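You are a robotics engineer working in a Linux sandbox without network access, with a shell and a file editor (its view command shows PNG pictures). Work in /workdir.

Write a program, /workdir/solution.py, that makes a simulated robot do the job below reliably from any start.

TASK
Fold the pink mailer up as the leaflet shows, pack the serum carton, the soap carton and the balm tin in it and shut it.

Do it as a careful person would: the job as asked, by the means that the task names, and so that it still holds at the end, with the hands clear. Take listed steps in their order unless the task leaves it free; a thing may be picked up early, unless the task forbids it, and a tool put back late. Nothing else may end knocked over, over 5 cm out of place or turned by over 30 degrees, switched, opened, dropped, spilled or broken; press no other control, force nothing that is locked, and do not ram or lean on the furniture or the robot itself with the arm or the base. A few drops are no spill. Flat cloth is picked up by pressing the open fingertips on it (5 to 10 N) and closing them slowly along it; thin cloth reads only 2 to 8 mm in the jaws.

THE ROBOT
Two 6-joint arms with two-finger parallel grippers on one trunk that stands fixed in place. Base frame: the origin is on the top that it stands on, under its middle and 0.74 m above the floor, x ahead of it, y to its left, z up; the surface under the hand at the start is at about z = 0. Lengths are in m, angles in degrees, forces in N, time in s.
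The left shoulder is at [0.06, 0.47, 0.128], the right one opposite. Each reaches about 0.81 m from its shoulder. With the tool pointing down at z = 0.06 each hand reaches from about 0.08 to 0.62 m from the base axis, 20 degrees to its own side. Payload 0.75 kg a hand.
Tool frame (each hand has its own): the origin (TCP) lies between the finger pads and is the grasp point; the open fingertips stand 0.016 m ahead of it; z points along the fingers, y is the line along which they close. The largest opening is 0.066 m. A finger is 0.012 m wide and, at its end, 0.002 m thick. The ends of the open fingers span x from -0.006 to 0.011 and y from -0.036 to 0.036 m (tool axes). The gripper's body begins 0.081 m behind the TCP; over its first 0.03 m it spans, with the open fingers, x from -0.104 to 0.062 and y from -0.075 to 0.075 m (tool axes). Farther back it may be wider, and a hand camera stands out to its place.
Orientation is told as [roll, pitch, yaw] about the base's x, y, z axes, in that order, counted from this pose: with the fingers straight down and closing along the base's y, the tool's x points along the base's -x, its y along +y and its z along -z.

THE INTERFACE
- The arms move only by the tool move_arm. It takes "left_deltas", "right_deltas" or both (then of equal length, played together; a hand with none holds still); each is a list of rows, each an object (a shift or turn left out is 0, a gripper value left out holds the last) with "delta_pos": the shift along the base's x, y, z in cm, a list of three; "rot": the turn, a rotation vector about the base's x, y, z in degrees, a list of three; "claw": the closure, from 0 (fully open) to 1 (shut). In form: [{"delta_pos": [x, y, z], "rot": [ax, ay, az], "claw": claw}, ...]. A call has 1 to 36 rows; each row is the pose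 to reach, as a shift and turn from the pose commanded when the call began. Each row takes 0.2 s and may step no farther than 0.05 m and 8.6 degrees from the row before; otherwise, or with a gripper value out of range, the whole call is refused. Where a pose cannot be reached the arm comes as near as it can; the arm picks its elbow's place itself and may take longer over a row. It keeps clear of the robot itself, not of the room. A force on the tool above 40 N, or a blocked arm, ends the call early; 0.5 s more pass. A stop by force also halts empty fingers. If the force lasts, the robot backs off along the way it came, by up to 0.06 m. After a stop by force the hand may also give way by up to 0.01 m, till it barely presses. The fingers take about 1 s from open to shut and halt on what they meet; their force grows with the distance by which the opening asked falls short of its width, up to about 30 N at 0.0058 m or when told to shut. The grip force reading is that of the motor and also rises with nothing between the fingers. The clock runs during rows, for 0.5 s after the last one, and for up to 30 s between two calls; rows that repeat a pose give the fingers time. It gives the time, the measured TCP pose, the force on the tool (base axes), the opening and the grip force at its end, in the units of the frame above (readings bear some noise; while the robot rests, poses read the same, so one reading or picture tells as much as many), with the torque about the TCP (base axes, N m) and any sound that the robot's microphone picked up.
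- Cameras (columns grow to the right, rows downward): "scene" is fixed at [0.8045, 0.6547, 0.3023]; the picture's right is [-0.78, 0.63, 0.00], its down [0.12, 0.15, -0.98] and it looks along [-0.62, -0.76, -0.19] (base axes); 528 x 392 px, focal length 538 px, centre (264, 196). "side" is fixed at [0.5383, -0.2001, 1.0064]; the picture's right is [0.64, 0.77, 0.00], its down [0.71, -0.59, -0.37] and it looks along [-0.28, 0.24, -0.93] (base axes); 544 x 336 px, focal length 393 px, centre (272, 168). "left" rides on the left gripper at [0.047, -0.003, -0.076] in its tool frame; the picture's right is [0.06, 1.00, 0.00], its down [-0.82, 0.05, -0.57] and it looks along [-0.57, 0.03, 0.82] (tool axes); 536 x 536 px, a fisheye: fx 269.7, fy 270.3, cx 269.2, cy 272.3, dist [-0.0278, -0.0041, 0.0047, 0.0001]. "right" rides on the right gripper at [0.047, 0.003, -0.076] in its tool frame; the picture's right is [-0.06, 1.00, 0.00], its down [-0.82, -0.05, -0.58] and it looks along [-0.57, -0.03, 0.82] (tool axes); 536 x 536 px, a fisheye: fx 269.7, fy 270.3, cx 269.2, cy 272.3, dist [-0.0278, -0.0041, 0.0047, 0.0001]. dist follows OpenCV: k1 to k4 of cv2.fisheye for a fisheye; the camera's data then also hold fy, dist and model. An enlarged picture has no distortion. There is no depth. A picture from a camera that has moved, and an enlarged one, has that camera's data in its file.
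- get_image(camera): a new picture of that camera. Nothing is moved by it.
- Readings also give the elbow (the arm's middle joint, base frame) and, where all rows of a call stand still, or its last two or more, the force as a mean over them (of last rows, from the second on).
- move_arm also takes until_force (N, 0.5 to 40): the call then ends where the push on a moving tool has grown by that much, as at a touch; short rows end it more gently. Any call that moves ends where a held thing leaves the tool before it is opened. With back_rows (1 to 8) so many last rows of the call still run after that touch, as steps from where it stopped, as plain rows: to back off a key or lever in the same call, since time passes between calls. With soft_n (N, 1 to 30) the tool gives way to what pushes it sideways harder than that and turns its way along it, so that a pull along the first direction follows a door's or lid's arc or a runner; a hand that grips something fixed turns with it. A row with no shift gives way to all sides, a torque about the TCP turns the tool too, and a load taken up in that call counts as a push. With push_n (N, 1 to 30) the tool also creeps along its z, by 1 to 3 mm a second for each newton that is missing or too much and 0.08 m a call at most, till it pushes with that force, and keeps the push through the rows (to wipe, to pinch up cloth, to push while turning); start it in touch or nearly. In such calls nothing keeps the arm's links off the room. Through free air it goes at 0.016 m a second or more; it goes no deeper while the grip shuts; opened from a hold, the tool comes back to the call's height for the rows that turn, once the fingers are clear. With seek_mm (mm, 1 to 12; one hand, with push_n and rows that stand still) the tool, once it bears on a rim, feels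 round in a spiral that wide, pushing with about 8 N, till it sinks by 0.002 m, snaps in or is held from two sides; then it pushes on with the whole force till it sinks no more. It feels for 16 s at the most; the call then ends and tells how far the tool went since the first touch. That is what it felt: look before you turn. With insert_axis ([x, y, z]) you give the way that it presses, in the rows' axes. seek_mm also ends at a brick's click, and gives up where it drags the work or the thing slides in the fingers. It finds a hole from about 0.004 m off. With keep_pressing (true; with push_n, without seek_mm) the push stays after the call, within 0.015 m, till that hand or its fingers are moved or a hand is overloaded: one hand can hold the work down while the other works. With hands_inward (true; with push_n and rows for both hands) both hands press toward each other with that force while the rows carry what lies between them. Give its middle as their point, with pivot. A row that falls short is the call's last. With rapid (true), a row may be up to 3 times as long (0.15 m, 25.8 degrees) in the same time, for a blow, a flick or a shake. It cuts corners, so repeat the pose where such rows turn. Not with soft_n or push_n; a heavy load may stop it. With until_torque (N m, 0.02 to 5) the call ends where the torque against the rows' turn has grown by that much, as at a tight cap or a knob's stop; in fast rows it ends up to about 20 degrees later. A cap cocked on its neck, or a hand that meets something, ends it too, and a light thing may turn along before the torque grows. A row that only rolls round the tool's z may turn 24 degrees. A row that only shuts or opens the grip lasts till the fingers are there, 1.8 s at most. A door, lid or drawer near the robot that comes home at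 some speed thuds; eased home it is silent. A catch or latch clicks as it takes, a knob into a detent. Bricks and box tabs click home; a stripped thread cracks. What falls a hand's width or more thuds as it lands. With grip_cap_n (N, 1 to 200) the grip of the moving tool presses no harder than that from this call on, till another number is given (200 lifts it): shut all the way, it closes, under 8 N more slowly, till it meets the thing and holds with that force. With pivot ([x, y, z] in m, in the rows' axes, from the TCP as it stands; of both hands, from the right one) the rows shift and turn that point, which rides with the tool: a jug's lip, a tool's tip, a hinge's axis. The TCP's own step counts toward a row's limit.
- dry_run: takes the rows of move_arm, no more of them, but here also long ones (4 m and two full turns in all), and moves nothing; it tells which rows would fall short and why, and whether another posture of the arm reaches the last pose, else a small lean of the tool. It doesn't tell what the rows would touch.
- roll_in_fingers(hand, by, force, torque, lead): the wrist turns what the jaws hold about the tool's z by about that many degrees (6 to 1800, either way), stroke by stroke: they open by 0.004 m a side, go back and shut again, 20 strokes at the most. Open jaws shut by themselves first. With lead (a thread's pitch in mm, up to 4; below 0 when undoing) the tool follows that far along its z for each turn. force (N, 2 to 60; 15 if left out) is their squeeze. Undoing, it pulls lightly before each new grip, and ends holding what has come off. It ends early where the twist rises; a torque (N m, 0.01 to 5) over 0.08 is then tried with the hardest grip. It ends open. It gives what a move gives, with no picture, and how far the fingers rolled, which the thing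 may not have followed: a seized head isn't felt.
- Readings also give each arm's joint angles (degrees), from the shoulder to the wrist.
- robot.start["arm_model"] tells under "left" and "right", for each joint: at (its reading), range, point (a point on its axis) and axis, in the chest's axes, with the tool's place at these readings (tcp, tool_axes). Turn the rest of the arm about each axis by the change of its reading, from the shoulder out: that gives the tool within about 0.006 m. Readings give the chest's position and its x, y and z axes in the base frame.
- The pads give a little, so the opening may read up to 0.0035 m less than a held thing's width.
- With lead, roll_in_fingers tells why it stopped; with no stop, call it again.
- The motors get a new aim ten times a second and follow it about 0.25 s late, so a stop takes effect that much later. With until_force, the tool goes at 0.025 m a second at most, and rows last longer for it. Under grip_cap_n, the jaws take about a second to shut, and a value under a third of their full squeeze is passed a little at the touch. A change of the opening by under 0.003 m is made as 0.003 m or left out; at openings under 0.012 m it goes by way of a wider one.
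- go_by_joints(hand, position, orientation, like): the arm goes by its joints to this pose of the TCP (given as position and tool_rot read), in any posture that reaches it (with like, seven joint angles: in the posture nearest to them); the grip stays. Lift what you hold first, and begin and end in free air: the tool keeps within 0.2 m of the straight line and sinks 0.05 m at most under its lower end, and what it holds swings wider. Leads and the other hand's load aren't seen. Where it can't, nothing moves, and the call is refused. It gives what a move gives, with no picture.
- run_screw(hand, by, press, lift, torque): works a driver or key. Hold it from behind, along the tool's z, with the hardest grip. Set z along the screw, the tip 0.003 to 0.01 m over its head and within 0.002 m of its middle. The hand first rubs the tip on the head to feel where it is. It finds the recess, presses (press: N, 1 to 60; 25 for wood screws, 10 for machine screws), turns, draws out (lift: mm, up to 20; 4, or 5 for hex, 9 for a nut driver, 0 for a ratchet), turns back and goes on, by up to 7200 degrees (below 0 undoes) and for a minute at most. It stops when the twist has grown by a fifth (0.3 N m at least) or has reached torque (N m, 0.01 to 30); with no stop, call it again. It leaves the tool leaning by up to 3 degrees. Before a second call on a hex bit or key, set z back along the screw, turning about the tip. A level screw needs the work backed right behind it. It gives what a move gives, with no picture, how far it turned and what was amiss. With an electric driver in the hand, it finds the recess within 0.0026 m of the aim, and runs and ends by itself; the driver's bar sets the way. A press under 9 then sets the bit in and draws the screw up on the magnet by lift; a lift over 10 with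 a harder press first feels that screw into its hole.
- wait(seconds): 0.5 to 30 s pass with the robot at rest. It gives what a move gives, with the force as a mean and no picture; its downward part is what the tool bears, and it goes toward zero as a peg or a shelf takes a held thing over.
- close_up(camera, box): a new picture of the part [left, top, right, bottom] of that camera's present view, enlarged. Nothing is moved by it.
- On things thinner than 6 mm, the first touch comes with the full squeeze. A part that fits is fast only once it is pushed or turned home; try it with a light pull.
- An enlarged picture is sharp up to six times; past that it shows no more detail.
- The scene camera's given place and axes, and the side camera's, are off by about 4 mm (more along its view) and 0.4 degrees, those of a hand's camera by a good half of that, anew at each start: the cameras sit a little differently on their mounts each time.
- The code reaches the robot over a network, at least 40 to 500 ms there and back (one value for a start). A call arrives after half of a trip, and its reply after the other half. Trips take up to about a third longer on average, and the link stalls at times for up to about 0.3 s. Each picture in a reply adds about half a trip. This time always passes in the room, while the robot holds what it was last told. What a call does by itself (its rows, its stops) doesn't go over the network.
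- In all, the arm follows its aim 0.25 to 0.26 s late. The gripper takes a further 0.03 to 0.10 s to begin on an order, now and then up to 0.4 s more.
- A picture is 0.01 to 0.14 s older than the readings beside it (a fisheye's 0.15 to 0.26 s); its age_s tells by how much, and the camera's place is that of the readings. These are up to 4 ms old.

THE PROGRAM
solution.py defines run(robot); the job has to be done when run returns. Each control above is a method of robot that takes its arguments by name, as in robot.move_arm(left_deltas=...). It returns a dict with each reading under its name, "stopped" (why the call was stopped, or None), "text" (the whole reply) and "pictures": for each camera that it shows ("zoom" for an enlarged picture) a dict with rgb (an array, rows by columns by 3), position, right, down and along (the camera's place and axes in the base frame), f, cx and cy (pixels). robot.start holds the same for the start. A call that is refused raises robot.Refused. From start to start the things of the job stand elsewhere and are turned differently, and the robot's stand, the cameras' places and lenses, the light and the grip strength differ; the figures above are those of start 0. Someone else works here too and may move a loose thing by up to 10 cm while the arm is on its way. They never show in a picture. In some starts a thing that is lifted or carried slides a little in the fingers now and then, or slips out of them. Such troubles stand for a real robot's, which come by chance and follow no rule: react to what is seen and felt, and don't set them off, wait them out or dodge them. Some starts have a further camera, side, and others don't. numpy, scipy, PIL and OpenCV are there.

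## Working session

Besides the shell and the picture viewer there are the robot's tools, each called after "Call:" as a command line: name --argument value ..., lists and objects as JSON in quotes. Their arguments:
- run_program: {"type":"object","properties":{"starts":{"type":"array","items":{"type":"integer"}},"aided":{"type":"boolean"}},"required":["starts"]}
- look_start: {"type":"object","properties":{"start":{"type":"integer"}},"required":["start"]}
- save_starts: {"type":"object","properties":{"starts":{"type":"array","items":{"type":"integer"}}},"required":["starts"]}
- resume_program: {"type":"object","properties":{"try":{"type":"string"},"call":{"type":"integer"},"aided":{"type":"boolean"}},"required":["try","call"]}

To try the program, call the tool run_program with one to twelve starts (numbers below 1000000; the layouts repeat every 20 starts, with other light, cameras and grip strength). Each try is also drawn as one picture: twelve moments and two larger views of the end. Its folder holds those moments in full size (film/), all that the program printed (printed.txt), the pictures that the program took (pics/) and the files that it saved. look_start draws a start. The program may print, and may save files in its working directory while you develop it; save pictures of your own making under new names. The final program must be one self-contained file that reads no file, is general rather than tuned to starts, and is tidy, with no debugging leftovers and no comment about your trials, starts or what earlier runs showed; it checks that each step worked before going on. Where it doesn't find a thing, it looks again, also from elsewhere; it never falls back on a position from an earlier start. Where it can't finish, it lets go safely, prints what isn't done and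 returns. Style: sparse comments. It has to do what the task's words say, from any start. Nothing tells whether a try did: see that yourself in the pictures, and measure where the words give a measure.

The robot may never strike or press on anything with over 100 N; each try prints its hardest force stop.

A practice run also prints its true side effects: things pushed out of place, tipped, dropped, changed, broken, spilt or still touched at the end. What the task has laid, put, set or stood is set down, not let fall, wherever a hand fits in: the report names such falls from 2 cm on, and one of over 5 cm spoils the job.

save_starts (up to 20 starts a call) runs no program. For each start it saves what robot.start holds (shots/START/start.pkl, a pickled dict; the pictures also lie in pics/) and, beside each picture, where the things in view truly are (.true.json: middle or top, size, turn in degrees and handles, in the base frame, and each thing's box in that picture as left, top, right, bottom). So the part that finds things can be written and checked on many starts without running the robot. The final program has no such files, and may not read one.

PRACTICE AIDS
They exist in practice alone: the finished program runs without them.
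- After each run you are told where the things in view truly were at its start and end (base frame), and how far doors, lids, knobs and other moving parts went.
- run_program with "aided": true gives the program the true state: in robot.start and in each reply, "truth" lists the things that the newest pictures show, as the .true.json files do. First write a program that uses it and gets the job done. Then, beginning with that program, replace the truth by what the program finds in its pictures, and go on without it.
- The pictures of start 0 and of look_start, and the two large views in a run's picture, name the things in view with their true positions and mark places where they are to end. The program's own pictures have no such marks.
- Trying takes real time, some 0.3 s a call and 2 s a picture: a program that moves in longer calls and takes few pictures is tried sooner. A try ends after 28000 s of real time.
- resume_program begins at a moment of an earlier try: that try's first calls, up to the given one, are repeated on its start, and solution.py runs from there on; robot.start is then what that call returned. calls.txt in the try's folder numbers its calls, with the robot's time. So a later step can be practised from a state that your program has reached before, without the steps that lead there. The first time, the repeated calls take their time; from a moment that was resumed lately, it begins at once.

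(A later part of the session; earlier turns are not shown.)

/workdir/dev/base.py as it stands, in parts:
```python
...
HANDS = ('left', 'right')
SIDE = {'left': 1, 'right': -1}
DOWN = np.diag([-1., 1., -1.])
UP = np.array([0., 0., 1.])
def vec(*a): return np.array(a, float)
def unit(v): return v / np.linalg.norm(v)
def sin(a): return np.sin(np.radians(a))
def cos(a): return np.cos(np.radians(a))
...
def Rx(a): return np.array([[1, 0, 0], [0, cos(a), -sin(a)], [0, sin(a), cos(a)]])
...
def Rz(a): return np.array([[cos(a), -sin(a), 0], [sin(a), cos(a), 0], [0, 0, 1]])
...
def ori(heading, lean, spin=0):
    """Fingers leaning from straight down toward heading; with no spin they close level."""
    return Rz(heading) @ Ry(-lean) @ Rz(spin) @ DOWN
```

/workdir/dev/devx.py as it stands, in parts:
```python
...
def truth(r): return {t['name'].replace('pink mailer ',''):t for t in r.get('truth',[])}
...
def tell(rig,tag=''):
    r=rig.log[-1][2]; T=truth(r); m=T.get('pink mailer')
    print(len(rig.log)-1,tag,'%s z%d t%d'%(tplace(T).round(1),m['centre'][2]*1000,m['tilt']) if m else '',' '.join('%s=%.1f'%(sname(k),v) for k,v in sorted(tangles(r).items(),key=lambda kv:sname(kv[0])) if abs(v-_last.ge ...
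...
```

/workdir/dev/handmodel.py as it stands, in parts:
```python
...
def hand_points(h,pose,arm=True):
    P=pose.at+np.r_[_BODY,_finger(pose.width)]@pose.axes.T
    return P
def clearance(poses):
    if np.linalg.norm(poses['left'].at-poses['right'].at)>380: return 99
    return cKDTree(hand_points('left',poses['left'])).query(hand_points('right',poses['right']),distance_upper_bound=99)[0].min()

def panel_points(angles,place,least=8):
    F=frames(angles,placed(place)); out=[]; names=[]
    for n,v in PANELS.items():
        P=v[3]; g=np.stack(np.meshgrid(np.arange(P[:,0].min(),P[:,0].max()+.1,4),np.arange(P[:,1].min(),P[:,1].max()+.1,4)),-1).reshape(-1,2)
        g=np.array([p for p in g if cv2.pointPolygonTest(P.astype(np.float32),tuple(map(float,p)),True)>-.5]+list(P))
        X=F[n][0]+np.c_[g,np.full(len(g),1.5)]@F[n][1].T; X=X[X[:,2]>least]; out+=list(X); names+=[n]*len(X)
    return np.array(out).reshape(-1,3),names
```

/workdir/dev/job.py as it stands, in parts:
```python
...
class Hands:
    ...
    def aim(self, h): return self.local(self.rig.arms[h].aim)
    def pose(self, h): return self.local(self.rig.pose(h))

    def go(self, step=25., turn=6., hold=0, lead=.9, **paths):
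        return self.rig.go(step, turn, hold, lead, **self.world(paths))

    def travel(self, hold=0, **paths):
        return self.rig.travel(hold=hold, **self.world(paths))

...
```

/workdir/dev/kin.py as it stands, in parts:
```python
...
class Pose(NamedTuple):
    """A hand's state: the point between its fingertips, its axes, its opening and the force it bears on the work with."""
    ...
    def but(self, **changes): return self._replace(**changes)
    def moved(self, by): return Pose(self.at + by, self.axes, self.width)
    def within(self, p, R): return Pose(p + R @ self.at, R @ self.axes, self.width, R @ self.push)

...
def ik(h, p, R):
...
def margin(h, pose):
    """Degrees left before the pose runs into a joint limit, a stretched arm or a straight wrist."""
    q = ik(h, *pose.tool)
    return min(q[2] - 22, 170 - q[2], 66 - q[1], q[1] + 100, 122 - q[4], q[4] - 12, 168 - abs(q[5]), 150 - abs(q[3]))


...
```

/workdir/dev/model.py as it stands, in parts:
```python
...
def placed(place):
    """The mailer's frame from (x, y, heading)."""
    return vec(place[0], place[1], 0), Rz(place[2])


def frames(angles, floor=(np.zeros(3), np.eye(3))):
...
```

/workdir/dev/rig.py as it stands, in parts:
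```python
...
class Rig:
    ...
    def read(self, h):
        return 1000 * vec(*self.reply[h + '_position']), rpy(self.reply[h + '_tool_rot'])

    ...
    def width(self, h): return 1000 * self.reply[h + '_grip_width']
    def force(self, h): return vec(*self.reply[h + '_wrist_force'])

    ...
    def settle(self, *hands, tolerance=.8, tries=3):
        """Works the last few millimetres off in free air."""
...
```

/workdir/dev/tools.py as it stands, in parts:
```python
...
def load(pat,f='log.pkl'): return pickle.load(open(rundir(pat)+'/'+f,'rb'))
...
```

```bash
cd /workdir/dev; cat sim.py handmodel.py tools.py h.py; for f in f1 g6 g7 g8 g9; do echo "#### $f"; cat $f.py; done; cat ../z
```

```text
# offline dry run of solution.py against an ideal robot: catches exceptions, reach and hand-to-hand clearance
import sys,pickle,os,io,contextlib
os.makedirs('/tmp/dry',exist_ok=True); os.chdir('/tmp/dry')
exec(compile(open('/workdir/solution.py').read(),'/workdir/solution.py','exec'))
exec(open('/workdir/dev/handmodel.py').read())
start=pickle.load(open('/workdir/runs/023_start4/log.pkl','rb'))[0][2]
ITEMS=True
class Ideal:
    class Refused(Exception): pass
    def __init__(s):
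        s.plan={}; s.done=0; s.start=start; s.n=0; s.t=0; s.rig=None; s.key=None; s.tree=None
        s.cmd={h:(1000*vec(*start[h+'_position']),rpy(start[h+'_tool_rot'])) for h in HANDS}; s.w={h:66. for h in HANDS}
        if len(sys.argv)>1 and sys.argv[1]=='resume':
            s.cmd={h:STATE['arms'][h]['sent'][:2] for h in HANDS}; s.w={h:STATE['arms'][h]['sent'][2] for h in HANDS}; s.start=s.reply()
    def reply(s):
        r=dict(start,t=s.t,stopped=None,text='')
        for h in HANDS:
            p,R=s.cmd[h]
            if s.rig:
                q=ik(h,p,R); a=s.rig.arms[h]; sag,band=droop(h,q,a.aim.push); p,R=fk(h,q+sag-a.way*band*.9-a.trim)
            r[h+'_position']=list(p/1000); r[h+'_tool_rot']=list(Rotation.from_matrix(R@DOWN).as_euler('xyz',degrees=True)); r[h+'_grip_width']=s.w[h]/1000
        return r
    def move_arm(s,left_deltas=None,right_deltas=None,**k):
        s.n+=1; base=dict(s.cmd); worst=(99,0); near={}; low={}; items={}
        job=JOB[0] if JOB else None; key=job and (tuple(job.angles.items()),tuple(job.place))
        if job and key!=s.key: s.key=key; X,s.names=panel_points(job.angles,job.place); s.tree=cKDTree(X) if len(X) else None
        for i in range(len(left_deltas or right_deltas)):
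            for h,d in (('left',left_deltas),('right',right_deltas)):
                if d: s.cmd[h]=(base[h][0]+10*vec(*d[i]['delta_pos']),rv(d[i]['rot'])@base[h][1]); s.w[h]=66*(1-d[i]['claw'])
            s.t+=.2
            true={}
            for h in HANDS:
                q=ik(h,*s.cmd[h]); a=s.rig.arms[h]; push=(s.plan[h][s.done+i].push if h in s.plan and s.done+i<len(s.plan[h]) else a.aim.push)
                true[h]=fk(h,q+droop(h,q,push)[0]+a.offset); true[h]=(true[h][0]-a.low*UP,true[h][1])
            worst=min(worst,(clearance({h:Pose(p+R@TIP,R,s.w[h]) for h,(p,R) in true.items()}),i))
            for h,(p,R) in true.items():
                P=hand_points(h,Pose(p+R@TIP,R,s.w[h])); body=((P-p-R@TIP)@R[:,2]<-70)
                m=(P[:,1]>138)&(P[:,0]>160)&(P[:,0]<385)
                if m.any() and ITEMS: items[h]=min(items.get(h,99),P[m,2].min())
                low[h]=min(low.get(h,99),P[body,2].min())
                if s.tree is not None and (left_deltas if h=='left' else right_deltas):
                    d,k=s.tree.query(P,distance_upper_bound=30); a=d.argmin()
                    if d[a]<near.get(h,(7,))[0]: near[h]=(d[a],sname(s.names[k[a]]),i,(P[a]-p-R@TIP)@R)
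        s.done+=i+1
        for h,v in near.items(): print('\n!! call',s.n,h,'%.0f from %s row %d at'%v[:3],v[3].round(),file=sys.stderr)
        for h,v in low.items():
            if v<8: print('\n!! call',s.n,h,'body at z %.0f'%v,file=sys.stderr)
        for h,v in items.items():
            if v<48: print('\n!! call',s.n,h,'over the items at z %.0f'%v,file=sys.stderr)
        s.t+=.5
        if worst[0]<15: print('\n!! call',s.n,'hands clear by %.0f at row %d'%worst,file=sys.stderr)
        return s.reply()
    def go_by_joints(s,hand,position,orientation): s.n+=1; s.cmd[hand]=(1000*vec(*position),rpy(orientation)); return s.reply()
    def wait(s,seconds): s.n+=1; s.t+=seconds; return s.reply()
    def get_image(s,camera): s.n+=1; return s.reply()
    def close_up(s,camera,box): s.n+=1; r=s.reply(); r['pictures']={'zoom':r['pictures'][camera]}; return r
_i=Rig.__init__
def _init(self,robot): _i(self,robot); robot.rig=self
Rig.__init__=_init
JOB=[]
_h=Hands.__init__
def _hinit(self,*a): _h(self,*a); JOB[:]=[self]
Hands.__init__=_hinit
_g=Rig.go
def _go(self,step=25.,turn=6.,hold=0,lead=.9,**paths):
    self.robot.plan=divided(paths,{h:self.arms[h].aim for h in paths},step,turn); self.robot.done=0
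    r=_g(self,step,turn,hold,lead,**paths); self.robot.plan={}; return r
Rig.go=_go
_ta=tangles
def tangles(r): return {k:45. for k in _ta(r)}
def tell(rig,tag=''): print('[%d %s]'%(len(rig.log)-1,tag.split()[0] if tag else ''),end=' ',file=sys.stderr)
def tlocate(job,look=True): pass
DRY=True
R=Ideal()
with contextlib.redirect_stdout(io.StringIO()): run(R)
print('\ndry ok',R.n,'calls',round(R.t),'s')
from scipy.spatial import cKDTree
def _box(x0,x1,y0,y1,z0,z1,st=8):
    g=[np.linspace(a,b,max(2,int(abs(b-a)/st)+1)) for a,b in ((x0,x1),(y0,y1),(z0,z1))]
    P=np.stack(np.meshgrid(*g,indexing='ij'),-1); m=np.ones(P.shape[:3],bool); m[1:-1,1:-1,1:-1]=False
    return P[m]
_BODY=np.r_[_box(-33,33,-75,75,-112,-88),_box(15,58,-11,11,-104,-80),_box(-125,-72,-25,25,-148,-97),_box(-72,-30,-15,15,-150,-125),_box(-32,32,-32,32,-245,-112,12)]
def _finger(w):
    out=[]
    for z in np.arange(0,-89,-4.):
        x0,x1=-np.interp(-z,[0,58],[5,31]),np.interp(-z,[0,58],[5,24]); y0=w/2+np.interp(-z,[0,58],[0,5.5]); y1=w/2+np.interp(-z,[0,45],[2,24])
        out+=[(x,y*s,z) for x in np.linspace(x0,x1,4) for y in (y0,y1) for s in (1,-1)]
    return np.array(out)
def hand_points(h,pose,arm=True):
    P=pose.at+np.r_[_BODY,_finger(pose.width)]@pose.axes.T
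    return P
def clearance(poses):
    if np.linalg.norm(poses['left'].at-poses['right'].at)>380: return 99
    return cKDTree(hand_points('left',poses['left'])).query(hand_points('right',poses['right']),distance_upper_bound=99)[0].min()

def panel_points(angles,place,least=8):
    F=frames(angles,placed(place)); out=[]; names=[]
    for n,v in PANELS.items():
        P=v[3]; g=np.stack(np.meshgrid(np.arange(P[:,0].min(),P[:,0].max()+.1,4),np.arange(P[:,1].min(),P[:,1].max()+.1,4)),-1).reshape(-1,2)
        g=np.array([p for p in g if cv2.pointPolygonTest(P.astype(np.float32),tuple(map(float,p)),True)>-.5]+list(P))
        X=F[n][0]+np.c_[g,np.full(len(g),1.5)]@F[n][1].T; X=X[X[:,2]>least]; out+=list(X); names+=[n]*len(X)
    return np.array(out).reshape(-1,3),names
import sys,glob,json,os
from PIL import Image, ImageDraw
_d=os.path.dirname(os.path.abspath(__file__))
for _f in open(_d+'/LIB').read().split(): exec(compile(open(_d+'/'+_f).read(),_f,'exec'))
sys.path.insert(0,_d+'/..')
from sheet import sheet
def rundir(pat): return sorted(glob.glob('/workdir/runs/'+pat))[-1]
def load(pat,f='log.pkl'): return pickle.load(open(rundir(pat)+'/'+f,'rb'))
def dense(P,step=4.):
    out=[]
    for a,b in zip(P,np.roll(P,-1,0)):
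        n=max(1,int(np.linalg.norm(b-a)/step)); out+=[a+(b-a)*k/n for k in range(n)]
    return np.array(out)
def overlay(c,place,q={},scale=1,gain=1.0):
    im=cv2.resize(np.clip(c['rgb']*gain,0,255).astype(np.uint8),None,fx=scale,fy=scale,interpolation=cv2.INTER_CUBIC)
    F=frames(q,placed(place))
    for n,P in [(n,v[3]) for n,v in PANELS.items()]+[('floor',s) for s in SLOTS]:
        P=dense(P); X=F[n][0]+np.c_[P,np.full(len(P),CARD/2)]@F[n][1].T
        uv=project(c,X)*scale-0.5
        if np.abs(uv).max()<5000: cv2.polylines(im,[np.round(uv*16).astype(np.int32)],True,(0,255,0),1,cv2.LINE_AA,4)
    return im
class Fake:
    def __init__(s,start): s.start=start
def zooms(pat,cols=4,scale=.75,gain=1.5,kind='zoom',pick=None):
    fs=[f for f in sorted(glob.glob(rundir(pat)+'/pics/*'+kind+'.png')) if '/000_' not in f]
    if pick is not None: fs=[fs[i] for i in pick]
    sheet([np.clip(np.array(Image.open(f))[...,:3]*gain,0,255).astype(np.uint8) for f in fs],min(cols,len(fs)),'/workdir/v/a.png',scale,[os.path.basename(f)[:-4] for f in fs])
def trace(pat,h,a,b,state='state.pkl',low=None):
    log=load(pat); S=load(pat,state); rig=Rig(Fake(log[0][2])); restore(rig,S)
    if low is not None: rig.arms[h].low=low
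    pl=None
    for i,(n,args,r) in enumerate(log):
        T=truth(r)
        if 'pink mailer' in T: pl=tplace(T)+S['gauge']
        if a<=i<=b and 'left_position' in r:
            rig.reply=r; p,R=rig.pose(h)[:2]; P,M=placed(pl); w=rig.width(h)
            tips=sorted([M.T@(p+s*R[:,1]*w/2-P) for s in (1,-1)],key=lambda x:x[2])
            print(i,n[:4],len(args.get(h+'_deltas',[])),tips[0],tips[1],rig.force(h),'%.0f'%w,' '.join('%s=%.1f'%(sname(k),v) for k,v in tangles(r).items() if abs(v)>.45))
def commands(log,h,sent=None):
    """(index, list of commanded joint rows, actual joints, reply) for each move"""
    rd=lambda r:(1000*vec(*r[h+'_position']),rpy(r[h+'_tool_rot']))
    sent=sent or rd(log[0][2]); out=[]
    for i,(n,a,r) in enumerate(log):
        if n=='go_by_joints' and a['hand']==h:
            sent=(1000*vec(*a['position']),rpy(a['orientation'])); out.append((i,[ik(h,*sent)],ik(h,*rd(r)),r))
        if n=='move_arm' and a.get(h+'_deltas'):
            rows=[(sent[0]+10*vec(*d['delta_pos']),rv(d['rot'])@sent[1]) for d in a[h+'_deltas']]; sent=rows[-1]
            out.append((i,[ik(h,*x) for x in rows],ik(h,*rd(r)),r))
            if r['stopped'] or 'measured one' in r['text']: sent=rd(r)
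    return out
exec(open('/workdir/dev/tools.py').read().replace("os.path.abspath(__file__)","'/workdir/dev/tools.py'"))
#### f1
def repin(job,h,u,v,axes,start=20):
    job.rise(h,start); job.pin(h,u,v,axes,start=start); tlocate(job); job.tell('pinned')
def run(robot):
    rig,job=start_job(robot,True); A=job.angles
    try:
        job.pin('left',85,50,ori(-90,40)); tlocate(job); job.tell('pinned')
        job.lift('right',vec(85,-94.5,0),vec(0,-1,0),55.8,-90,62); job.tell('lifted')
        if tangles(rig.reply)['front ear',-1]<8: return
        repin(job,'left',30,45,ori(-90,40))
        job.wedge_front_wall(); job.tell('wedge'); job.rise('right',80)
        repin(job,'left',-18,-22,ori(-35,38,90)); mark(job,'s0.pkl')
        job.fold('right',vec(59,-22,0),vec(1,0,0),61.3,ori(150,45,90),0,164,6); job.tell('front'); job.rise('right',130); mark(job,'s1.pkl')
        A['front']=85; A['front ear',-1]=20
        for h in ('right','left'):
            s=SIDE[h]
            grip,v=(ori(-65,35,90),45) if s<0 else (ori(90,8,180),-38)
            if h=='left':
                job.rise('left',130); job.travel(left=[job.aim('left').moved(vec(60,150,0))]); job.pin('right',-88,v,grip,start=120); tlocate(job)
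            else: repin(job,'left',-88,v,grip); job.travel(right=[Pose(vec(0,-180,110),ori(90,8,-90))])
            a=(h,vec(-88,94.5*s,0),vec(0,s,0),55.8)
            job.lift(*a,90*s,62); job.tell('lifted')
            job.fold(*a,ori(-90*s,42,90*s),0,173,2,3); job.tell('ear'); job.rise(h,130); A['back ear',s]=93
            repin(job,other(h),-18,v,grip)
            del A['front']
            job.crease_front_ear(h); job.tell('front ear'); A['front']=85; A['front ear',s]=93
            job.lift(h,vec(-18,162.5*s,0),vec(0,s,0),62.7,90*s,110,9); job.tell('lifted'); job.rise(h,130); A['inner',s]=55
            mark(job,'s%d.pkl'%(2.5+s/2))
        rig.look('scene'); job.tell()
    finally: mark(job); pickle.dump(rig.log,open('log.pkl','wb'))
#### g6
def run(robot):
    rig,job=start_job(robot); A=job.angles
    try:
        job.fold('right',vec(59,-22,0),vec(1,0,0),61.3,ori(150,45,90),0,170,10,wait=18); job.tell('front'); job.rise('right',130); mark(job,'s1.pkl')
        A['front']=86; A['front ear',-1]=A['front ear',1]=-40
        grip=ori(-65,35,90)
        repin(job,'left',-88,45,grip); job.travel(right=[Pose(vec(0,-180,110),ori(90,8,-90))])
        back_ear(job,'right')
        repin(job,'left',-18,45,grip)
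        front_ear(job,'right'); side(job,'right'); mark(job,'s2.pkl')
        job.rise('left',130); job.travel(left=[job.aim('left').moved(vec(60,150,0))])
        job.pin('right',-88,-38,ori(90,8,180),start=140); tlocate(job)
        back_ear(job,'left')
        repin(job,'right',-18,-25,ori(90,3,-145)); front_ear(job,'left'); side(job,'left'); mark(job,'s3.pkl')
        job.rise('right',140); tlocate(job)
        del A['back ear',-1]
        job.take_back_ear(); job.raise_back(0,93); A['back']=86; A['back ear',-1]=93
        tlocate(job); mark(job,'s4.pkl')
        for k in ('outer','top','inner'): del A[k,1]
        job.roll_side('left'); mark(job,'s5.pkl')
    finally: mark(job); pickle.dump(rig.log,open('log.pkl','wb'))
#### g7
def run(robot):
    rig,job=start_job(robot); A=job.angles
    try:
        for k in ('outer','top','inner'): A.pop((k,1),0)
        job.roll_side('left'); mark(job,'s5.pkl')
        zoom(rig,'scene',vec(280,-30,30),80); job.tell(); rig.look('left'); job.tell()
    finally: mark(job); pickle.dump(rig.log,open('log.pkl','wb'))
#### g8
def run(robot):
    rig,job=start_job(robot); A=job.angles; h='left'
    def T(tag): job.tell('%s %s w%.1f g%.1f %s'%(tag,job.pose(h).at,rig.width(h),rig.reply[h+'_gripper_force'],rig.force(h)))
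    try:
        job.go(step=3,hold=2,left=[job.aim(h).but(at=vec(8,95,7),push=-4*UP)]); T('down')
        job.go(hold=4,left=[job.aim(h).but(width=12)]); T('w')
        job.go(hold=2,left=[job.aim(h).but(width=24)]); T('w')
        job.rise(h,85); tlocate(job)
        to=Pose(vec(8,93,66),ori(-90,0,90),0)
        job.travel(hold=4,left=[to.moved(15*UP)]); job.go(step=4,left=[to.moved(6*UP)]); rig.settle(h); T('above')
        for f in (3,7,12,18,25):
            job.go(step=3,hold=1,left=[to.but(push=-f*UP)]); T('press %d'%f); print(rig.reply['text'].split('\n')[-1:] if 'chest' not in rig.reply['text'].split('\n')[-1] else '',end='')
        job.rise(h,90); T('off'); rig.look('left'); job.tell()
    finally: mark(job); pickle.dump(rig.log,open('log.pkl','wb'))
#### g9
def run(robot):
    rig,job=start_job(robot); A=job.angles
    try:
        rig.look('right'); job.tell()
        job.roll_side('right'); mark(job,'s8.pkl'); job.seat_side('right')
        job.rise('right',140); rig.look('scene'); job.tell()
    finally: mark(job); pickle.dump(rig.log,open('log.pkl','wb'))
#!/bin/bash
cd /workdir/dev; p=$1; shift; python3 -c "
from tools import *
zooms('$p*',$*)"
```

```bash
cd /workdir; ls runs/052_start4 runs/052_start4/film runs/052_start4/pics; cat runs/052_start4/printed.txt | tail -30; tail -5 runs/052_start4/calls.txt; cat dev/t.py; ls start0 start0/pics; cat start0/pics/000_scene.true.json 2>/dev/null | head -50
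```

```text
runs/052_start4:
calls.txt
film
film.png
log.pkl
pics
printed.txt
s8.pkl
solution.py
state.pkl

runs/052_start4/film:
00_387s.png
01_387s.png
02_409s.png
03_409s.png
04_409s.png
05_431s.png
06_431s.png
07_436s.png
08_436s.png
09_436s.png
10_436s.png
11_436s.png

runs/052_start4/pics:
246_right.json
246_right.png
267_scene.json
267_scene.png
1  [ 277.4 -118.9    3.8] z2 t0 back=89.3 baea+=89.6 frea+=89.6 front=88.4 in+=86.3 in-=25.5 ou+=89.8 to+=94.1 to-=54.4 wi+=1.0
3 under [-0.7  1.7  1.6] [ 277.3 -119.     3.8] z2 t0 baea-=89.0 frea-=89.1 in-=28.6 ou-=63.7 to-=68.0
4 up [-0.2  1.9  0.7] [ 277.3 -119.     3.8] z2 t0 baea-=90.0 frea-=90.0 in-=26.4 ou-=90.4 to-=55.6
5 on [0.4 1.5 0.7] [ 277.7 -119.     3.8] z2 t0 to-=56.7
6 [90. 95. 40. 40.  0. 38.  4.] [ 0.3 -3.1 -3.4] 38.2 [-1.   1.8  0.7] [ 277.5 -119.     3.8] z2 t0 frea-=89.3 in-=61.1 ou-=87.6 to-=83.4
7 down [-0.4 -0.6 -1.8] 38.1 [0.7 1.2 1.8] [ 277.5 -119.     3.8] z2 t0 in-=53.7 ou-=88.8 to-=98.0
8 squeezed [-0.1  2.2 -0.7] 8.3 [2.7 4.  3.5] [ 277.7 -118.     3.8] z2 t0 in-=109.8 ou-=90.0 to-=70.3
MARK s8.pkl 8
9 eased [ 277.7 -118.     3.8] z2 t0 in-=103.2 to-=77.1
17 pressed [-0.8 -1.5 -0.3] [ 1.4  2.5 29.9] [ 277.7 -118.     3.8] z2 t0 in-=98.5 to-=80.7 heard: click, click
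20  [ 278.  -117.9    4. ] z2 t0 
MARK state.pkl 20
216 431.1 s move_arm
217 433.5 s move_arm
218 434.6 s move_arm
219 436.0 s move_arm
220 436.1 s get_image
from tools import *
out=load('019*','hand.pkl'); ims=[]
for z,(p,R) in out:
    im=cv2.resize(np.clip(z['rgb']*2.0,0,255).astype(np.uint8),None,fx=1.5,fy=1.5)
    k=0 if abs(R[:,0]@z['axes'][:,0])>abs(R[:,1]@z['axes'][:,0]) else 1
    for a in range(-100,101,25):
        for b in range(0,-226,-25):
            X=np.zeros(3); X[k]=a; X[2]=b; u=project(z,p+R@X)*1.5
            cv2.circle(im,tuple(np.round(u).astype(int)),1,(255,255,0) if a>0 else (0,255,0) if a==0 else (0,255,255),-1)
    ims.append(im)
sheet(ims,2,'/workdir/v/a.png',1)
start0:
pics

start0/pics:
000_left.json
000_left.png
000_right.json
000_right.png
000_scene.json
000_scene.png
000_side.json
000_side.png
```

View /workdir/runs/052_start4/film.png

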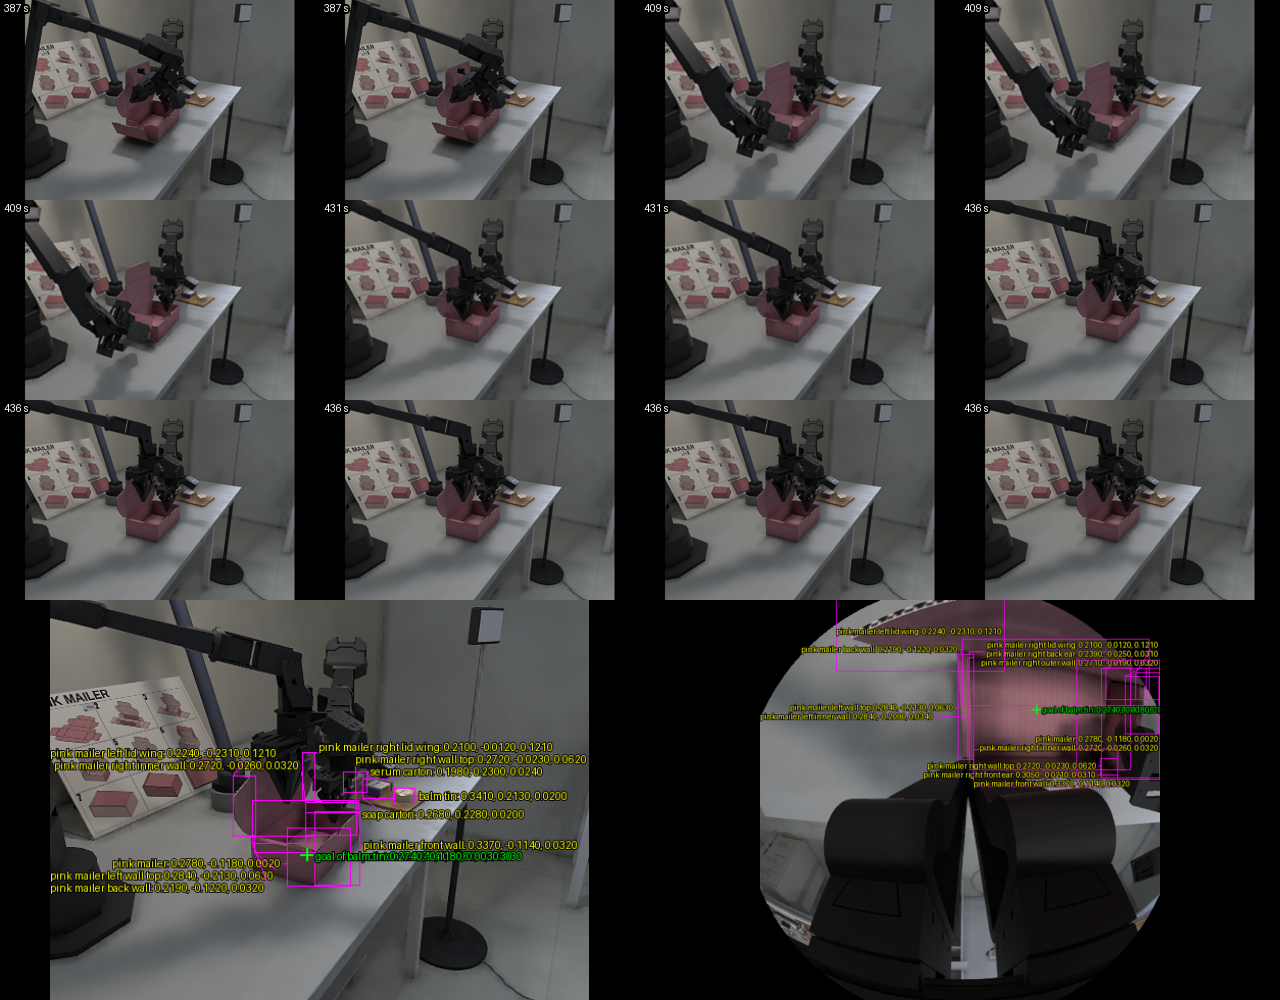

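View /workdir/start0/pics/000_side.png

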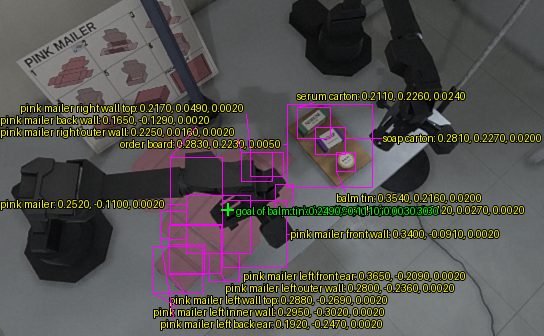

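```bash
cd /workdir/dev; cat > /tmp/a.py <<'E'
exec(open('/workdir/dev/h.py').read()); exec(open('/workdir/dev/handmodel.py').read())
st=pickle.load(open('/workdir/shots/4/start.pkl','rb'))
print([(j['range']) for j in st['arm_model']['left']['joints']] if 'joints' in st['arm_model']['left'] else st['arm_model']['left'])
BOX={'front':90,'back':90}
for s in (1,-1): BOX.update({('front ear',s):90,('back ear',s):90,('outer',s):90,('top',s):90,('inner',s):90})
def axes_of(z,x): return np.c_[x,np.cross(z,x),z]
def on_wing(h,w,L,S=76,d=22,b=42,width=0):
    s=SIDE[h]
    return Pose(vec(-119.7-S,s*(87.8+d),1.5),axes_of(vec(cos(b),-s*sin(b),0),vec(sin(b),s*cos(b),0)),width).within(*frames({**BOX,'lid':L,('wing',s):w})['wing',s])
for place in ((240,-15,0),(225,0,0),(260,0,0)):
  for b,S,d in ((42,76,22),(30,78,34),(25,80,38),(55,70,22)):
    print(place,b,S,d)
    for w,L,wd in ((0,0,24),(45,0,0),(93,0,0),(93,25,0),(90,42,0),(88,42,16)):
        P={h:on_wing(h,w,L,S,d,b,wd).within(*placed(place)) for h in HANDS}
        X,N=panel_points({**BOX,'lid':L,'tuck':52,('wing',1):w,('wing',-1):w},place); k=np.array([n[0]!='wing' for n in N]); N=[n for n in N if n[0]!='wing']
        dd,ii=cKDTree(X[k]).query(hand_points('left',P['left'])); a=dd.argmin()
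        print('  ',w,L,[round(margin(h,P[h])) for h in HANDS],ik('right',*P['right'].tool).round(),'hh %.0f'%clearance(P),'%s %.0f'%(N[ii[a]],dd[a]),'z %.0f'%hand_points('left',P['left'])[:,2].min())
E
python3 /tmp/a.py
```

```text
{'at': [33.16, 0.47, 0.0, 88.67, 0.08, 92.03, 32.94], 'range': [[-175.0, 175.0], [-104.0, 70.0], [0.0, 0.0], [2.0, 178.0], [-175.0, 175.0], [-105.0, 126.0], [-175.0, 175.0]], 'point': [[0.06, 0.47, -0.048], [0.06, 0.47, 0.0], [0.06, 0.47, 0.0], [0.1119, 0.4361, 0.2995], [0.2793, 0.3267, 0.3025], [0.363, 0.272, 0.304], [0.3611, 0.2731, 0.1993]], 'axis': [[0.0, 0.0, -1.0], [0.547, 0.8371, 0.0], [0.0, 0.0, 0.0], [0.547, 0.8371, 0.0], [-0.837, 0.5469, -0.015], [0.547, 0.8371, -0.0013], [0.0179, -0.0101, 0.9998]], 'slides': [False, False, False, False, False, False, False], 'tcp': [0.3595, 0.274, 0.1043], 'tool_axes': [[-0.9998, 0.0031, 0.0171], [0.0032, 0.9999, 0.01], [-0.0171, 0.0101, -0.9998]]}
(240, -15, 0) 42 76 22
   0 0 [18, 21] [ 59. -17. 133.  39.  33. -58.] hh inf lid 25 z 135
   45 0 [52, 51] [  47.    2.  112.   45.   71. -106.] hh inf tuck 19 z 135
   93 0 [17, 18] [  53.   25.   79.   32.  104. -130.] hh 13 tuck 1 z 135
   93 25 [1, 2] [  45.   42.   68.   47.  120. -133.] hh 13 tuck 1 z 99
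   90 42 [-7, -6] [  42.   53.   63.   58.  128. -130.] hh 26 tuck 2 z 55
   88 42 [-5, -5] [  42.   52.   65.   58.  127. -129.] hh 30 tuck 2 z 54
(240, -15, 0) 30 78 34
   0 0 [31, 32] [ 62. -16. 126.  20.  44. -39.] hh inf lid 35 z 138
   45 0 [52, 51] [ 51.   1. 108.  32.  71. -95.] hh inf tuck 17 z 138
   93 0 [23, 25] [  55.   21.   81.   24.   97. -129.] hh 13 tuck 1 z 138
   93 25 [6, 8] [  46.   38.   68.   39.  114. -134.] hh 13 tuck 1 z 114
   90 42 [-2, -1] [  42.   49.   62.   50.  123. -132.] hh 26 tuck 3 z 67
   88 42 [-1, 0] [  42.   49.   64.   50.  122. -131.] hh 29 tuck 2 z 67
(240, -15, 0) 25 80 38
   0 0 [37, 38] [ 63. -14. 122.  14.  50. -34.] hh inf lid 37 z 140
   45 0 [51, 51] [ 53.   0. 107.  26.  71. -90.] hh 92 tuck 16 z 140
   93 0 [25, 27] [  57.   19.   82.   20.   95. -127.] hh 14 tuck 2 z 140
   93 25 [9, 11] [  47.   36.   69.   35.  111. -135.] hh 14 tuck 2 z 115
   90 42 [0, 2] [  43.   47.   63.   46.  120. -133.] hh 26 tuck 3 z 74
   88 42 [1, 3] [  42.   47.   64.   46.  119. -131.] hh 29 tuck 2 z 74
(240, -15, 0) 55 70 22
   0 0 [13, 17] [  55.  -18.  143.   80.   29. -101.] hh inf lid 26 z 128
   45 0 [49, 47] [  41.    6.  116.   58.   75. -119.] hh inf lid 22 z 128
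   93 0 [10, 11] [  50.   32.   76.   40.  111. -132.] hh 12 lid 19 z 128
   93 25 [-5, -4] [  45.   49.   66.   55.  126. -132.] hh 12 lid 19 z 73
   90 42 [-11, -11] [  43.   58.   63.   67.  133. -128.] hh 26 front 6 z 29
   88 42 [-10, -10] [  42.   58.   65.   67.  132. -127.] hh 31 front 7 z 29
(225, 0, 0) 42 76 22
   0 0 [18, 18] [ 64. -16. 132.  36.  30. -52.] hh inf lid 25 z 135
   45 0 [53, 53] [  50.    3.  112.   46.   69. -103.] hh inf tuck 19 z 135
   93 0 [19, 19] [  55.   26.   78.   33.  103. -128.] hh 13 tuck 1 z 135
   93 25 [4, 4] [  48.   42.   67.   48.  118. -132.] hh 13 tuck 1 z 99
   90 42 [-4, -4] [  45.   53.   63.   60.  126. -129.] hh 26 tuck 2 z 55
   88 42 [-3, -3] [  44.   52.   65.   60.  125. -128.] hh 30 tuck 2 z 54
(225, 0, 0) 30 78 34
   0 0 [31, 31] [ 66. -14. 125.  17.  43. -33.] hh inf lid 35 z 138
   45 0 [53, 53] [ 54.   1. 108.  32.  69. -92.] hh inf tuck 17 z 138
   93 0 [25, 25] [  58.   21.   79.   24.   97. -126.] hh 13 tuck 1 z 138
   93 25 [10, 10] [  49.   38.   68.   40.  112. -132.] hh 13 tuck 1 z 114
   90 42 [1, 1] [  45.   49.   63.   51.  121. -131.] hh 26 tuck 3 z 67
   88 42 [2, 2] [  44.   48.   64.   51.  120. -129.] hh 29 tuck 2 z 67
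(225, 0, 0) 25 80 38
   0 0 [37, 37] [ 68. -13. 121.  12.  49. -29.] hh inf lid 37 z 140
   45 0 [52, 52] [ 56.   1. 106.  26.  70. -87.] hh 92 tuck 16 z 140
   93 0 [28, 28] [  59.   20.   80.   21.   94. -125.] hh 14 tuck 2 z 140
   93 25 [12, 12] [  49.   36.   69.   37.  110. -132.] hh 14 tuck 2 z 115
   90 42 [3, 3] [  45.   47.   63.   48.  119. -131.] hh 26 tuck 3 z 74
   88 42 [4, 4] [  44.   47.   64.   48.  118. -130.] hh 29 tuck 2 z 74
(225, 0, 0) 55 70 22
   0 0 [12, 12] [ 60. -17. 142.  82.  24. -99.] hh inf lid 26 z 128
   45 0 [50, 50] [  45.    6.  116.   59.   72. -118.] hh inf lid 22 z 128
   93 0 [13, 13] [  52.   32.   76.   41.  109. -130.] hh 12 lid 19 z 128
   93 25 [-3, -3] [  47.   49.   66.   57.  125. -131.] hh 12 lid 19 z 73
   90 42 [-9, -9] [  45.   58.   63.   69.  131. -127.] hh 26 front 6 z 29
   88 42 [-8, -8] [  44.   57.   65.   69.  130. -126.] hh 31 front 7 z 29
(260, 0, 0) 42 76 22
   0 0 [22, 22] [ 57. -13. 129.  41.  34. -62.] hh inf lid 25 z 135
   45 0 [50, 50] [  46.    7.  106.   45.   72. -105.] hh inf tuck 19 z 135
   93 0 [15, 15] [  52.   30.   71.   32.  107. -129.] hh 13 tuck 1 z 135
   93 25 [-2, -2] [  45.   48.   57.   49.  124. -129.] hh 13 tuck 1 z 99
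   90 42 [-9, -9] [  42.   59.   51.   62.  131. -123.] hh 26 tuck 2 z 55
   88 42 [-8, -8] [  42.   58.   53.   62.  130. -122.] hh 30 tuck 2 z 54
(260, 0, 0) 30 78 34
   0 0 [33, 33] [ 60. -11. 122.  21.  45. -42.] hh inf lid 35 z 138
   45 0 [50, 50] [ 50.   5. 103.  32.  72. -95.] hh inf tuck 17 z 138
   93 0 [22, 22] [  54.   25.   73.   23.  100. -128.] hh 13 tuck 1 z 138
   93 25 [4, 4] [  46.   43.   58.   40.  118. -131.] hh 13 tuck 1 z 114
   90 42 [-5, -5] [  42.   56.   50.   53.  127. -127.] hh 26 tuck 3 z 67
   88 42 [-3, -3] [  42.   55.   52.   53.  125. -126.] hh 29 tuck 2 z 67
(260, 0, 0) 25 80 38
   0 0 [38, 38] [ 61. -10. 118.  15.  50. -36.] hh inf lid 37 z 140
   45 0 [49, 49] [ 52.   5. 101.  26.  73. -91.] hh 92 tuck 16 z 140
   93 0 [24, 24] [  56.   24.   74.   20.   98. -127.] hh 14 tuck 2 z 140
   93 25 [7, 7] [  46.   41.   59.   36.  115. -132.] hh 14 tuck 2 z 115
   90 42 [-2, -2] [  42.   54.   50.   49.  124. -128.] hh 26 tuck 3 z 74
   88 42 [-1, -1] [  42.   53.   52.   49.  123. -127.] hh 29 tuck 2 z 74
(260, 0, 0) 55 70 22
   0 0 [18, 18] [  53.  -13.  139.   80.   30. -102.] hh inf lid 26 z 128
   45 0 [46, 46] [  41.   10.  110.   57.   76. -118.] hh inf lid 22 z 128
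   93 0 [8, 8] [  49.   37.   68.   40.  114. -130.] hh 12 lid 19 z 128
   93 25 [-8, -8] [  44.   54.   55.   58.  130. -126.] hh 12 lid 19 z 73
   90 42 [-14, -14] [  42.   64.   51.   73.  136. -119.] hh 26 front 6 z 29
   88 42 [-12, -12] [  42.   63.   54.   73.  134. -119.] hh 31 front 7 z 29
```

```bash
cd /workdir/dev; cat >> job.py <<'E'

    def drag(self, h, to):
        """Slides the mailer, which this hand holds, to another place."""
        grip = self.aim(h)
        way = unit(np.r_[(to - self.place)[:2], 0]) @ Rz(self.place[2])
        path = [grip.but(push=grip.push + f * way).within(*placed(self.place + t * (to - self.place)))
                for t, f in ((.02, 1), (.25, 2), (.5, 2), (.75, 2), (1, 2), (1, 0))]
        self.rig.go(12, 3, **{h: path})
        self.place = to

    def crease_wings(self):
        def at(h, angle, width=0, down=0., back=0.):
            s = SIDE[h]
            grip = Pose(vec(-188, 112 * s, 1.5), along(vec(cos(30), -s * sin(30), 0), vec(sin(30), s * cos(30), 0)), width)
            grip = grip.but(at=grip.at - back * grip.axes[:, 2])
            return on_panel(grip, ('wing', s), wing=angle).but(push=-down * UP)
        self.travel(**{h: [at(h, 0, 40, back=70)] for h in HANDS})
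        self.go(step=15, **{h: [at(h, 0, 40)] for h in HANDS})
        self.rig.settle(*HANDS)
        self.go(hold=5, **{h: [at(h, 0)] for h in HANDS})
        self.tell('wings held %.1f %.1f' % tuple(map(self.rig.width, HANDS)))
        self.go(hold=15, **{h: [at(h, a, 0, 2) for a in range(0, 91, 5)] for h in HANDS})
        self.tell('wings bent %s %s' % tuple(self.pose(h).at - self.aim(h).at for h in HANDS))
        self.go(hold=2, **{h: [at(h, a) for a in range(85, 49, -5)] + [at(h, 48, 24)] for h in HANDS})
        self.go(**{h: [at(h, 48, 24, back=70)] for h in HANDS})

    def crease_tuck(self):
        def at(angle, width=0, down=0., back=0.):
            grip = Pose(vec(-250, -10, 1.5), along(vec(cos(35), sin(35), 0), vec(-sin(35), cos(35), 0) * TUCK), width)
            grip = grip.but(at=grip.at - back * grip.axes[:, 2])
            return on_panel(grip, 'tuck', tuck=angle).but(push=-down * UP)
        self.travel(right=[at(0, 40, back=70)])
        self.go(step=15, right=[at(0, 40)])
        self.rig.settle('right')
        self.go(hold=5, right=[at(0)])
        self.tell('tuck held %.1f' % self.rig.width('right'))
        self.go(hold=3, right=[at(a, 0, 8) for a in range(0, 106, 5)])
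        self.tell('tuck bent %s %s' % (self.pose('right').at - self.aim('right').at, self.rig.force('right')))
        self.go(hold=2, right=[at(a, 0, 8 * (a > 70)) for a in range(100, 54, -5)] + [at(52, 24)])
        self.go(right=[at(52, 24, back=70)])

    def lead_wings_in(self):
        """Presses both wings in with the fingertips and brings the lid down by them until they are between the walls."""
        def at(h, wing, lid, force=0., off=0., forward=0.):
            s = SIDE[h]
            tip = on_panel(Pose(vec(-192, 124 * s, -2.5 - off), DOWN, 0, vec(0, 0, force)), ('wing', s), wing=wing, lid=lid)
            return tip.but(axes=ori(-s * 80, 58, CUP * s), push=tip.push + forward * vec(cos(lid + 27), 0, -sin(lid + 27)))
        self.travel(**{h: [at(h, 25, 0, off=25).moved(vec(0, 40 * SIDE[h], 60)), at(h, 25, 0, off=8)] for h in HANDS})
        self.rig.settle(*HANDS)
        self.go(step=5, **{h: [at(h, w, 0, np.interp(w, [45, 85], [0, 5])) for w in range(30, 103, 6)] for h in HANDS})
        self.tell('cupped %s %s' % tuple(self.pose(h).at - self.aim(h).at for h in HANDS))
        self.go(step=5, **{h: [at(h, 102, a, 5, 0, 2) for a in range(0, 25, 4)] for h in HANDS})
        self.tell('24 %s %s' % tuple(self.pose(h).at - self.aim(h).at for h in HANDS))
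        self.go(step=5, hold=3, **{h: [at(h, 102, a, 5, 0, 2) for a in range(28, 53, 4)] for h in HANDS})
        self.tell('52 %s %s' % tuple(self.pose(h).at - self.aim(h).at for h in HANDS))
        self.go(step=5, **{h: [at(h, 88, 52), at(h, 88, 52).moved(vec(0, 40 * SIDE[h], 25))] for h in HANDS})


TUCK, CUP = 1, 90
BOX = {'front': 90, 'back': 90, **{(name, s): 90 for name in ('front ear', 'back ear', 'outer', 'top', 'inner') for s in (1, -1)}}


def along(z, x): return np.c_[x, np.cross(z, x), z]


def on_panel(pose, panel, wing=0., **angles):
    """Carries a pose on the flat blank along with a panel of the erected box."""
    return pose.within(*frames({**BOX, ('wing', 1): wing, ('wing', -1): wing, **angles})[panel])
E
cat > /tmp/a.py <<'E'
exec(open('/workdir/dev/h.py').read()); exec(open('/workdir/dev/handmodel.py').read())
place=(240,-15,0)
for T in (1,-1):
  for b in (25,35,45):
    print('tuck',T,b,[(round(margin('right',p)),*ik('right',*p.tool).round()[3:].astype(int).tolist()) for p in [on_panel(Pose(vec(-250,-10,1.5),along(vec(cos(b),sin(b),0),vec(-sin(b),cos(b),0)*T)),'tuck',tuck=a).within(*placed(place)) for a in (0,35,70,105)]])
for cup in (0,90,-90,180):
  for hd,ln in ((80,58),(90,55),(100,55),(70,60)):
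    s=-1
    print('cup',cup,hd,ln,[(round(margin('right',p)),*ik('right',*p.tool).round()[3:].astype(int).tolist()) for p in [on_panel(Pose(vec(-192,124*s,-2.5),DOWN),('wing',s),wing=w,lid=l).but(axes=ori(-s*hd,ln,cup*s)).within(*placed(place)) for w,l in ((25,0),(100,0),(100,52))]])
for x,y in ((190,200),(215,255),(270,230),(345,220)):
  for yaw in (72,90,114,-108,-90,-66):
    p=Pose(vec(x,y,18),Rz(yaw)@ori(180,13,180)); print(x,y,yaw,round(margin('left',p)),ik('left',*p.tool).round())
for u,v,t in ((24,-6,0),(-21,46,-8),(-10,-54,8)):
    p=Pose(vec(u,v,12),Rx(-t)@ori(180,13,180)).within(*placed(place)); print(u,v,round(margin('left',p)),ik('left',*p.tool).round(),round(margin('left',p.moved(90*UP))),p.axes[:,2])
E
python3 /tmp/a.py; python3 -c "
import json;print(json.dumps([t for t in json.load(open('/workdir/shots/4/pics/000_scene.true.json')) if 'mailer' not in t['name']]))" || ls /workdir/shots/4/pics
```

```text
tuck 1 25 [(10, 9, 59, 158), (23, 43, 79, 145), (23, 67, 97, 145), (10, 90, 112, 149)]
tuck 1 35 [(17, 16, 46, 151), (30, 50, 68, 138), (28, 73, 88, 140), (18, 94, 104, 146)]
tuck 1 45 [(21, 30, 33, 138), (39, 61, 59, 129), (34, 80, 80, 134), (25, 98, 97, 143)]
tuck -1 25 [(48, 9, 60, -22), (42, 43, 80, -34), (25, 67, 97, -34), (11, 91, 111, -30)]
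tuck -1 35 [(35, 16, 47, -28), (53, 50, 69, -41), (34, 73, 88, -39), (18, 94, 104, -33)]
tuck -1 45 [(22, 29, 34, -40), (48, 60, 60, -50), (42, 80, 80, -45), (26, 99, 96, -36)]
cup 0 80 58 [(8, 95, 20, -108), (8, 99, 20, -112), (18, 117, 30, -138)]
cup 0 90 55 [(21, 77, 33, -101), (20, 79, 32, -102), (24, 93, 36, -124)]
cup 0 100 55 [(31, 73, 45, -107), (31, 74, 43, -106), (33, 82, 45, -122)]
cup 0 70 60 [(-6, 156, 8, -158), (-2, 150, 10, -154), (2, 148, 25, -159)]
cup 90 80 58 [(9, 96, 21, -20), (9, 100, 21, -24), (18, 117, 30, -49)]
cup 90 90 55 [(21, 78, 33, -13), (20, 79, 32, -13), (25, 93, 37, -35)]
cup 90 100 55 [(31, 74, 45, -18), (32, 74, 44, -17), (34, 82, 46, -33)]
cup 90 70 60 [(-3, 152, 9, -65), (-1, 148, 11, -62), (2, 148, 26, -69)]
cup -90 80 58 [(7, 98, 19, 160), (8, 101, 20, 156), (18, 119, 30, 130)]
cup -90 90 55 [(0, 78, 32, 168), (1, 80, 31, 167), (23, 94, 36, 145)]
cup -90 100 55 [(6, 74, 45, 162), (5, 74, 43, 163), (22, 82, 45, 146)]
cup -90 70 60 [(-15, 165, 8, 104), (-6, 156, 10, 111), (-1, 151, 26, 109)]
cup 180 80 58 [(8, 99, 20, 68), (8, 102, 20, 64), (19, 118, 31, 40)]
cup 180 90 55 [(21, 79, 33, 76), (20, 81, 32, 76), (24, 94, 36, 54)]
cup 180 100 55 [(30, 74, 45, 71), (32, 75, 44, 72), (34, 83, 46, 56)]
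cup 180 70 60 [(-10, 160, 9, 18), (-4, 154, 11, 23), (0, 150, 27, 20)]
190 200 72 28 [ 56.  -3. 136.  16.  40. 117.]
190 200 90 24 [ 59.  -5. 138.  11.  36. 141.]
190 200 114 -9 [ 64.  -6. 139.   1.  34. 177.]
190 200 -108 50 [ 70.   9. 120.  -9.  62. -33.]
190 200 -90 52 [ 68.  10. 118.  -5.  64. -19.]
190 200 -66 53 [ 65.  11. 117.  -0.  65.  -1.]
215 255 72 29 [ 44.  -8. 141.  17.  42. 104.]
215 255 90 26 [ 46. -10. 143.  15.  38. 126.]
215 255 114 7 [ 51. -12. 145.   6.  34. 161.]
215 255 -108 41 [ 62.   3. 129. -11.  58. -39.]
215 255 -90 43 [ 60.   4. 127.  -7.  61. -26.]
215 255 -66 45 [ 56.   5. 125.  -2.  63.  -8.]
270 230 72 33 [ 40.   2. 129.  17.  45. 100.]
270 230 90 28 [ 42.  -0. 132.  15.  40. 121.]
270 230 114 14 [ 46.  -2. 135.   8.  36. 154.]
270 230 -108 49 [ 56.  10. 118. -12.  61. -45.]
270 230 -90 52 [ 54.  12. 115.  -8.  64. -31.]
270 230 -66 53 [ 51.  13. 113.  -4.  66. -13.]
345 220 72 39 [ 34.  12. 115.  16.  51.  96.]
345 220 90 33 [ 35.  10. 118.  15.  45. 115.]
345 220 114 23 [ 38.   8. 121.  10.  40. 145.]
345 220 -108 47 [ 48.  19. 105. -13.  64. -54.]
345 220 -90 45 [ 47.  21. 102. -10.  68. -39.]
345 220 -66 43 [ 44.  23.  99.  -5.  71. -20.]
24 -6 19 [62. 47. 55. 12. 84. 61.] 21 [-0.2  0.  -1. ]
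-21 46 28 [66. 38. 72.  9. 82. 64.] 26 [-0.2  0.1 -1. ]
-10 -54 18 [66. 48. 54. 16. 76. 62.] 19 [-0.2 -0.1 -1. ]
000_left.json
000_left.png
000_left.true.json
000_right.json
000_right.png
000_right.true.json
000_scene.json
000_scene.png
000_scene.true.json
000_side.json
000_side.png
000_side.true.jsonTraceback (most recent call last):
  File "<string>", line 2, in <module>
    import json;print(json.dumps([t for t in json.load(open('/workdir/shots/4/pics/000_scene.true.json')) if 'mailer' not in t['name']]))
                                                                                                                             ~^^^^^^^^
TypeError: string indices must be integers, not 'str'
```

```bash
cd /workdir/dev; sed -i 's/TUCK, CUP = 1, 90/TUCK, CUP = -1, 90/; s/ori(-s \* 80, 58, CUP \* s)/ori(-s * 95, 55, CUP * s)/' job.py
python3 - <<'E'
import json
d=json.load(open('/workdir/shots/4/pics/000_scene.true.json')); print(d.keys() if isinstance(d,dict) else 0)
for k,v in d.items():
    if isinstance(v,list):
        for t in v:
            if 'mailer' not in t['name']: print(t)
E
python3 - <<'E'
exec(open('/workdir/dev/h.py').read())
l=load('052*'); T=truth(l[-1][2])
for k in T:
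    if k in('serum carton','soap carton','balm tin','pink mailer','lid'): print(T[k])
E
```

```text
dict_keys(['time_s', 'things'])
{'name': 'serum carton', 'centre': [0.198, 0.23, 0.024], 'size': [0.096, 0.029, 0.029], 'yaw': 88.0, 'tilt': 0, 'foot_top_z': [0.009, 0.038], 'box': [282, 167, 310, 190]}
{'name': 'soap carton', 'centre': [0.268, 0.228, 0.02], 'size': [0.068, 0.044, 0.022], 'yaw': 81.0, 'tilt': 0, 'foot_top_z': [0.009, 0.031], 'box': [306, 175, 336, 194]}
{'name': 'balm tin', 'centre': [0.341, 0.213, 0.02], 'size': [0.048, 0.048, 0.022], 'yaw': 85.0, 'tilt': 0, 'foot_top_z': [0.009, 0.031], 'box': [337, 184, 357, 199]}
{'name': 'order board', 'centre': [0.27, 0.224, 0.005], 'size': [0.13, 0.22, 0.009], 'yaw': 85.0, 'tilt': 0, 'foot_top_z': [0.0, 0.009], 'box': [270, 177, 372, 211]}
{'name': 'pink mailer', 'centre': [0.278, -0.118, 0.002], 'size': [0.196, 0.118, 0.003], 'yaw': 94.0, 'tilt': 0, 'foot_top_z': [0.0, 0.003]}
{'name': 'serum carton', 'centre': [0.198, 0.23, 0.024], 'size': [0.096, 0.029, 0.029], 'yaw': 88.0, 'tilt': 0, 'foot_top_z': [0.009, 0.038]}
{'name': 'soap carton', 'centre': [0.268, 0.228, 0.02], 'size': [0.068, 0.044, 0.022], 'yaw': 81.0, 'tilt': 0, 'foot_top_z': [0.009, 0.031]}
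{'name': 'balm tin', 'centre': [0.341, 0.213, 0.02], 'size': [0.048, 0.048, 0.022], 'yaw': 85.0, 'tilt': 0, 'foot_top_z': [0.009, 0.031]}
```

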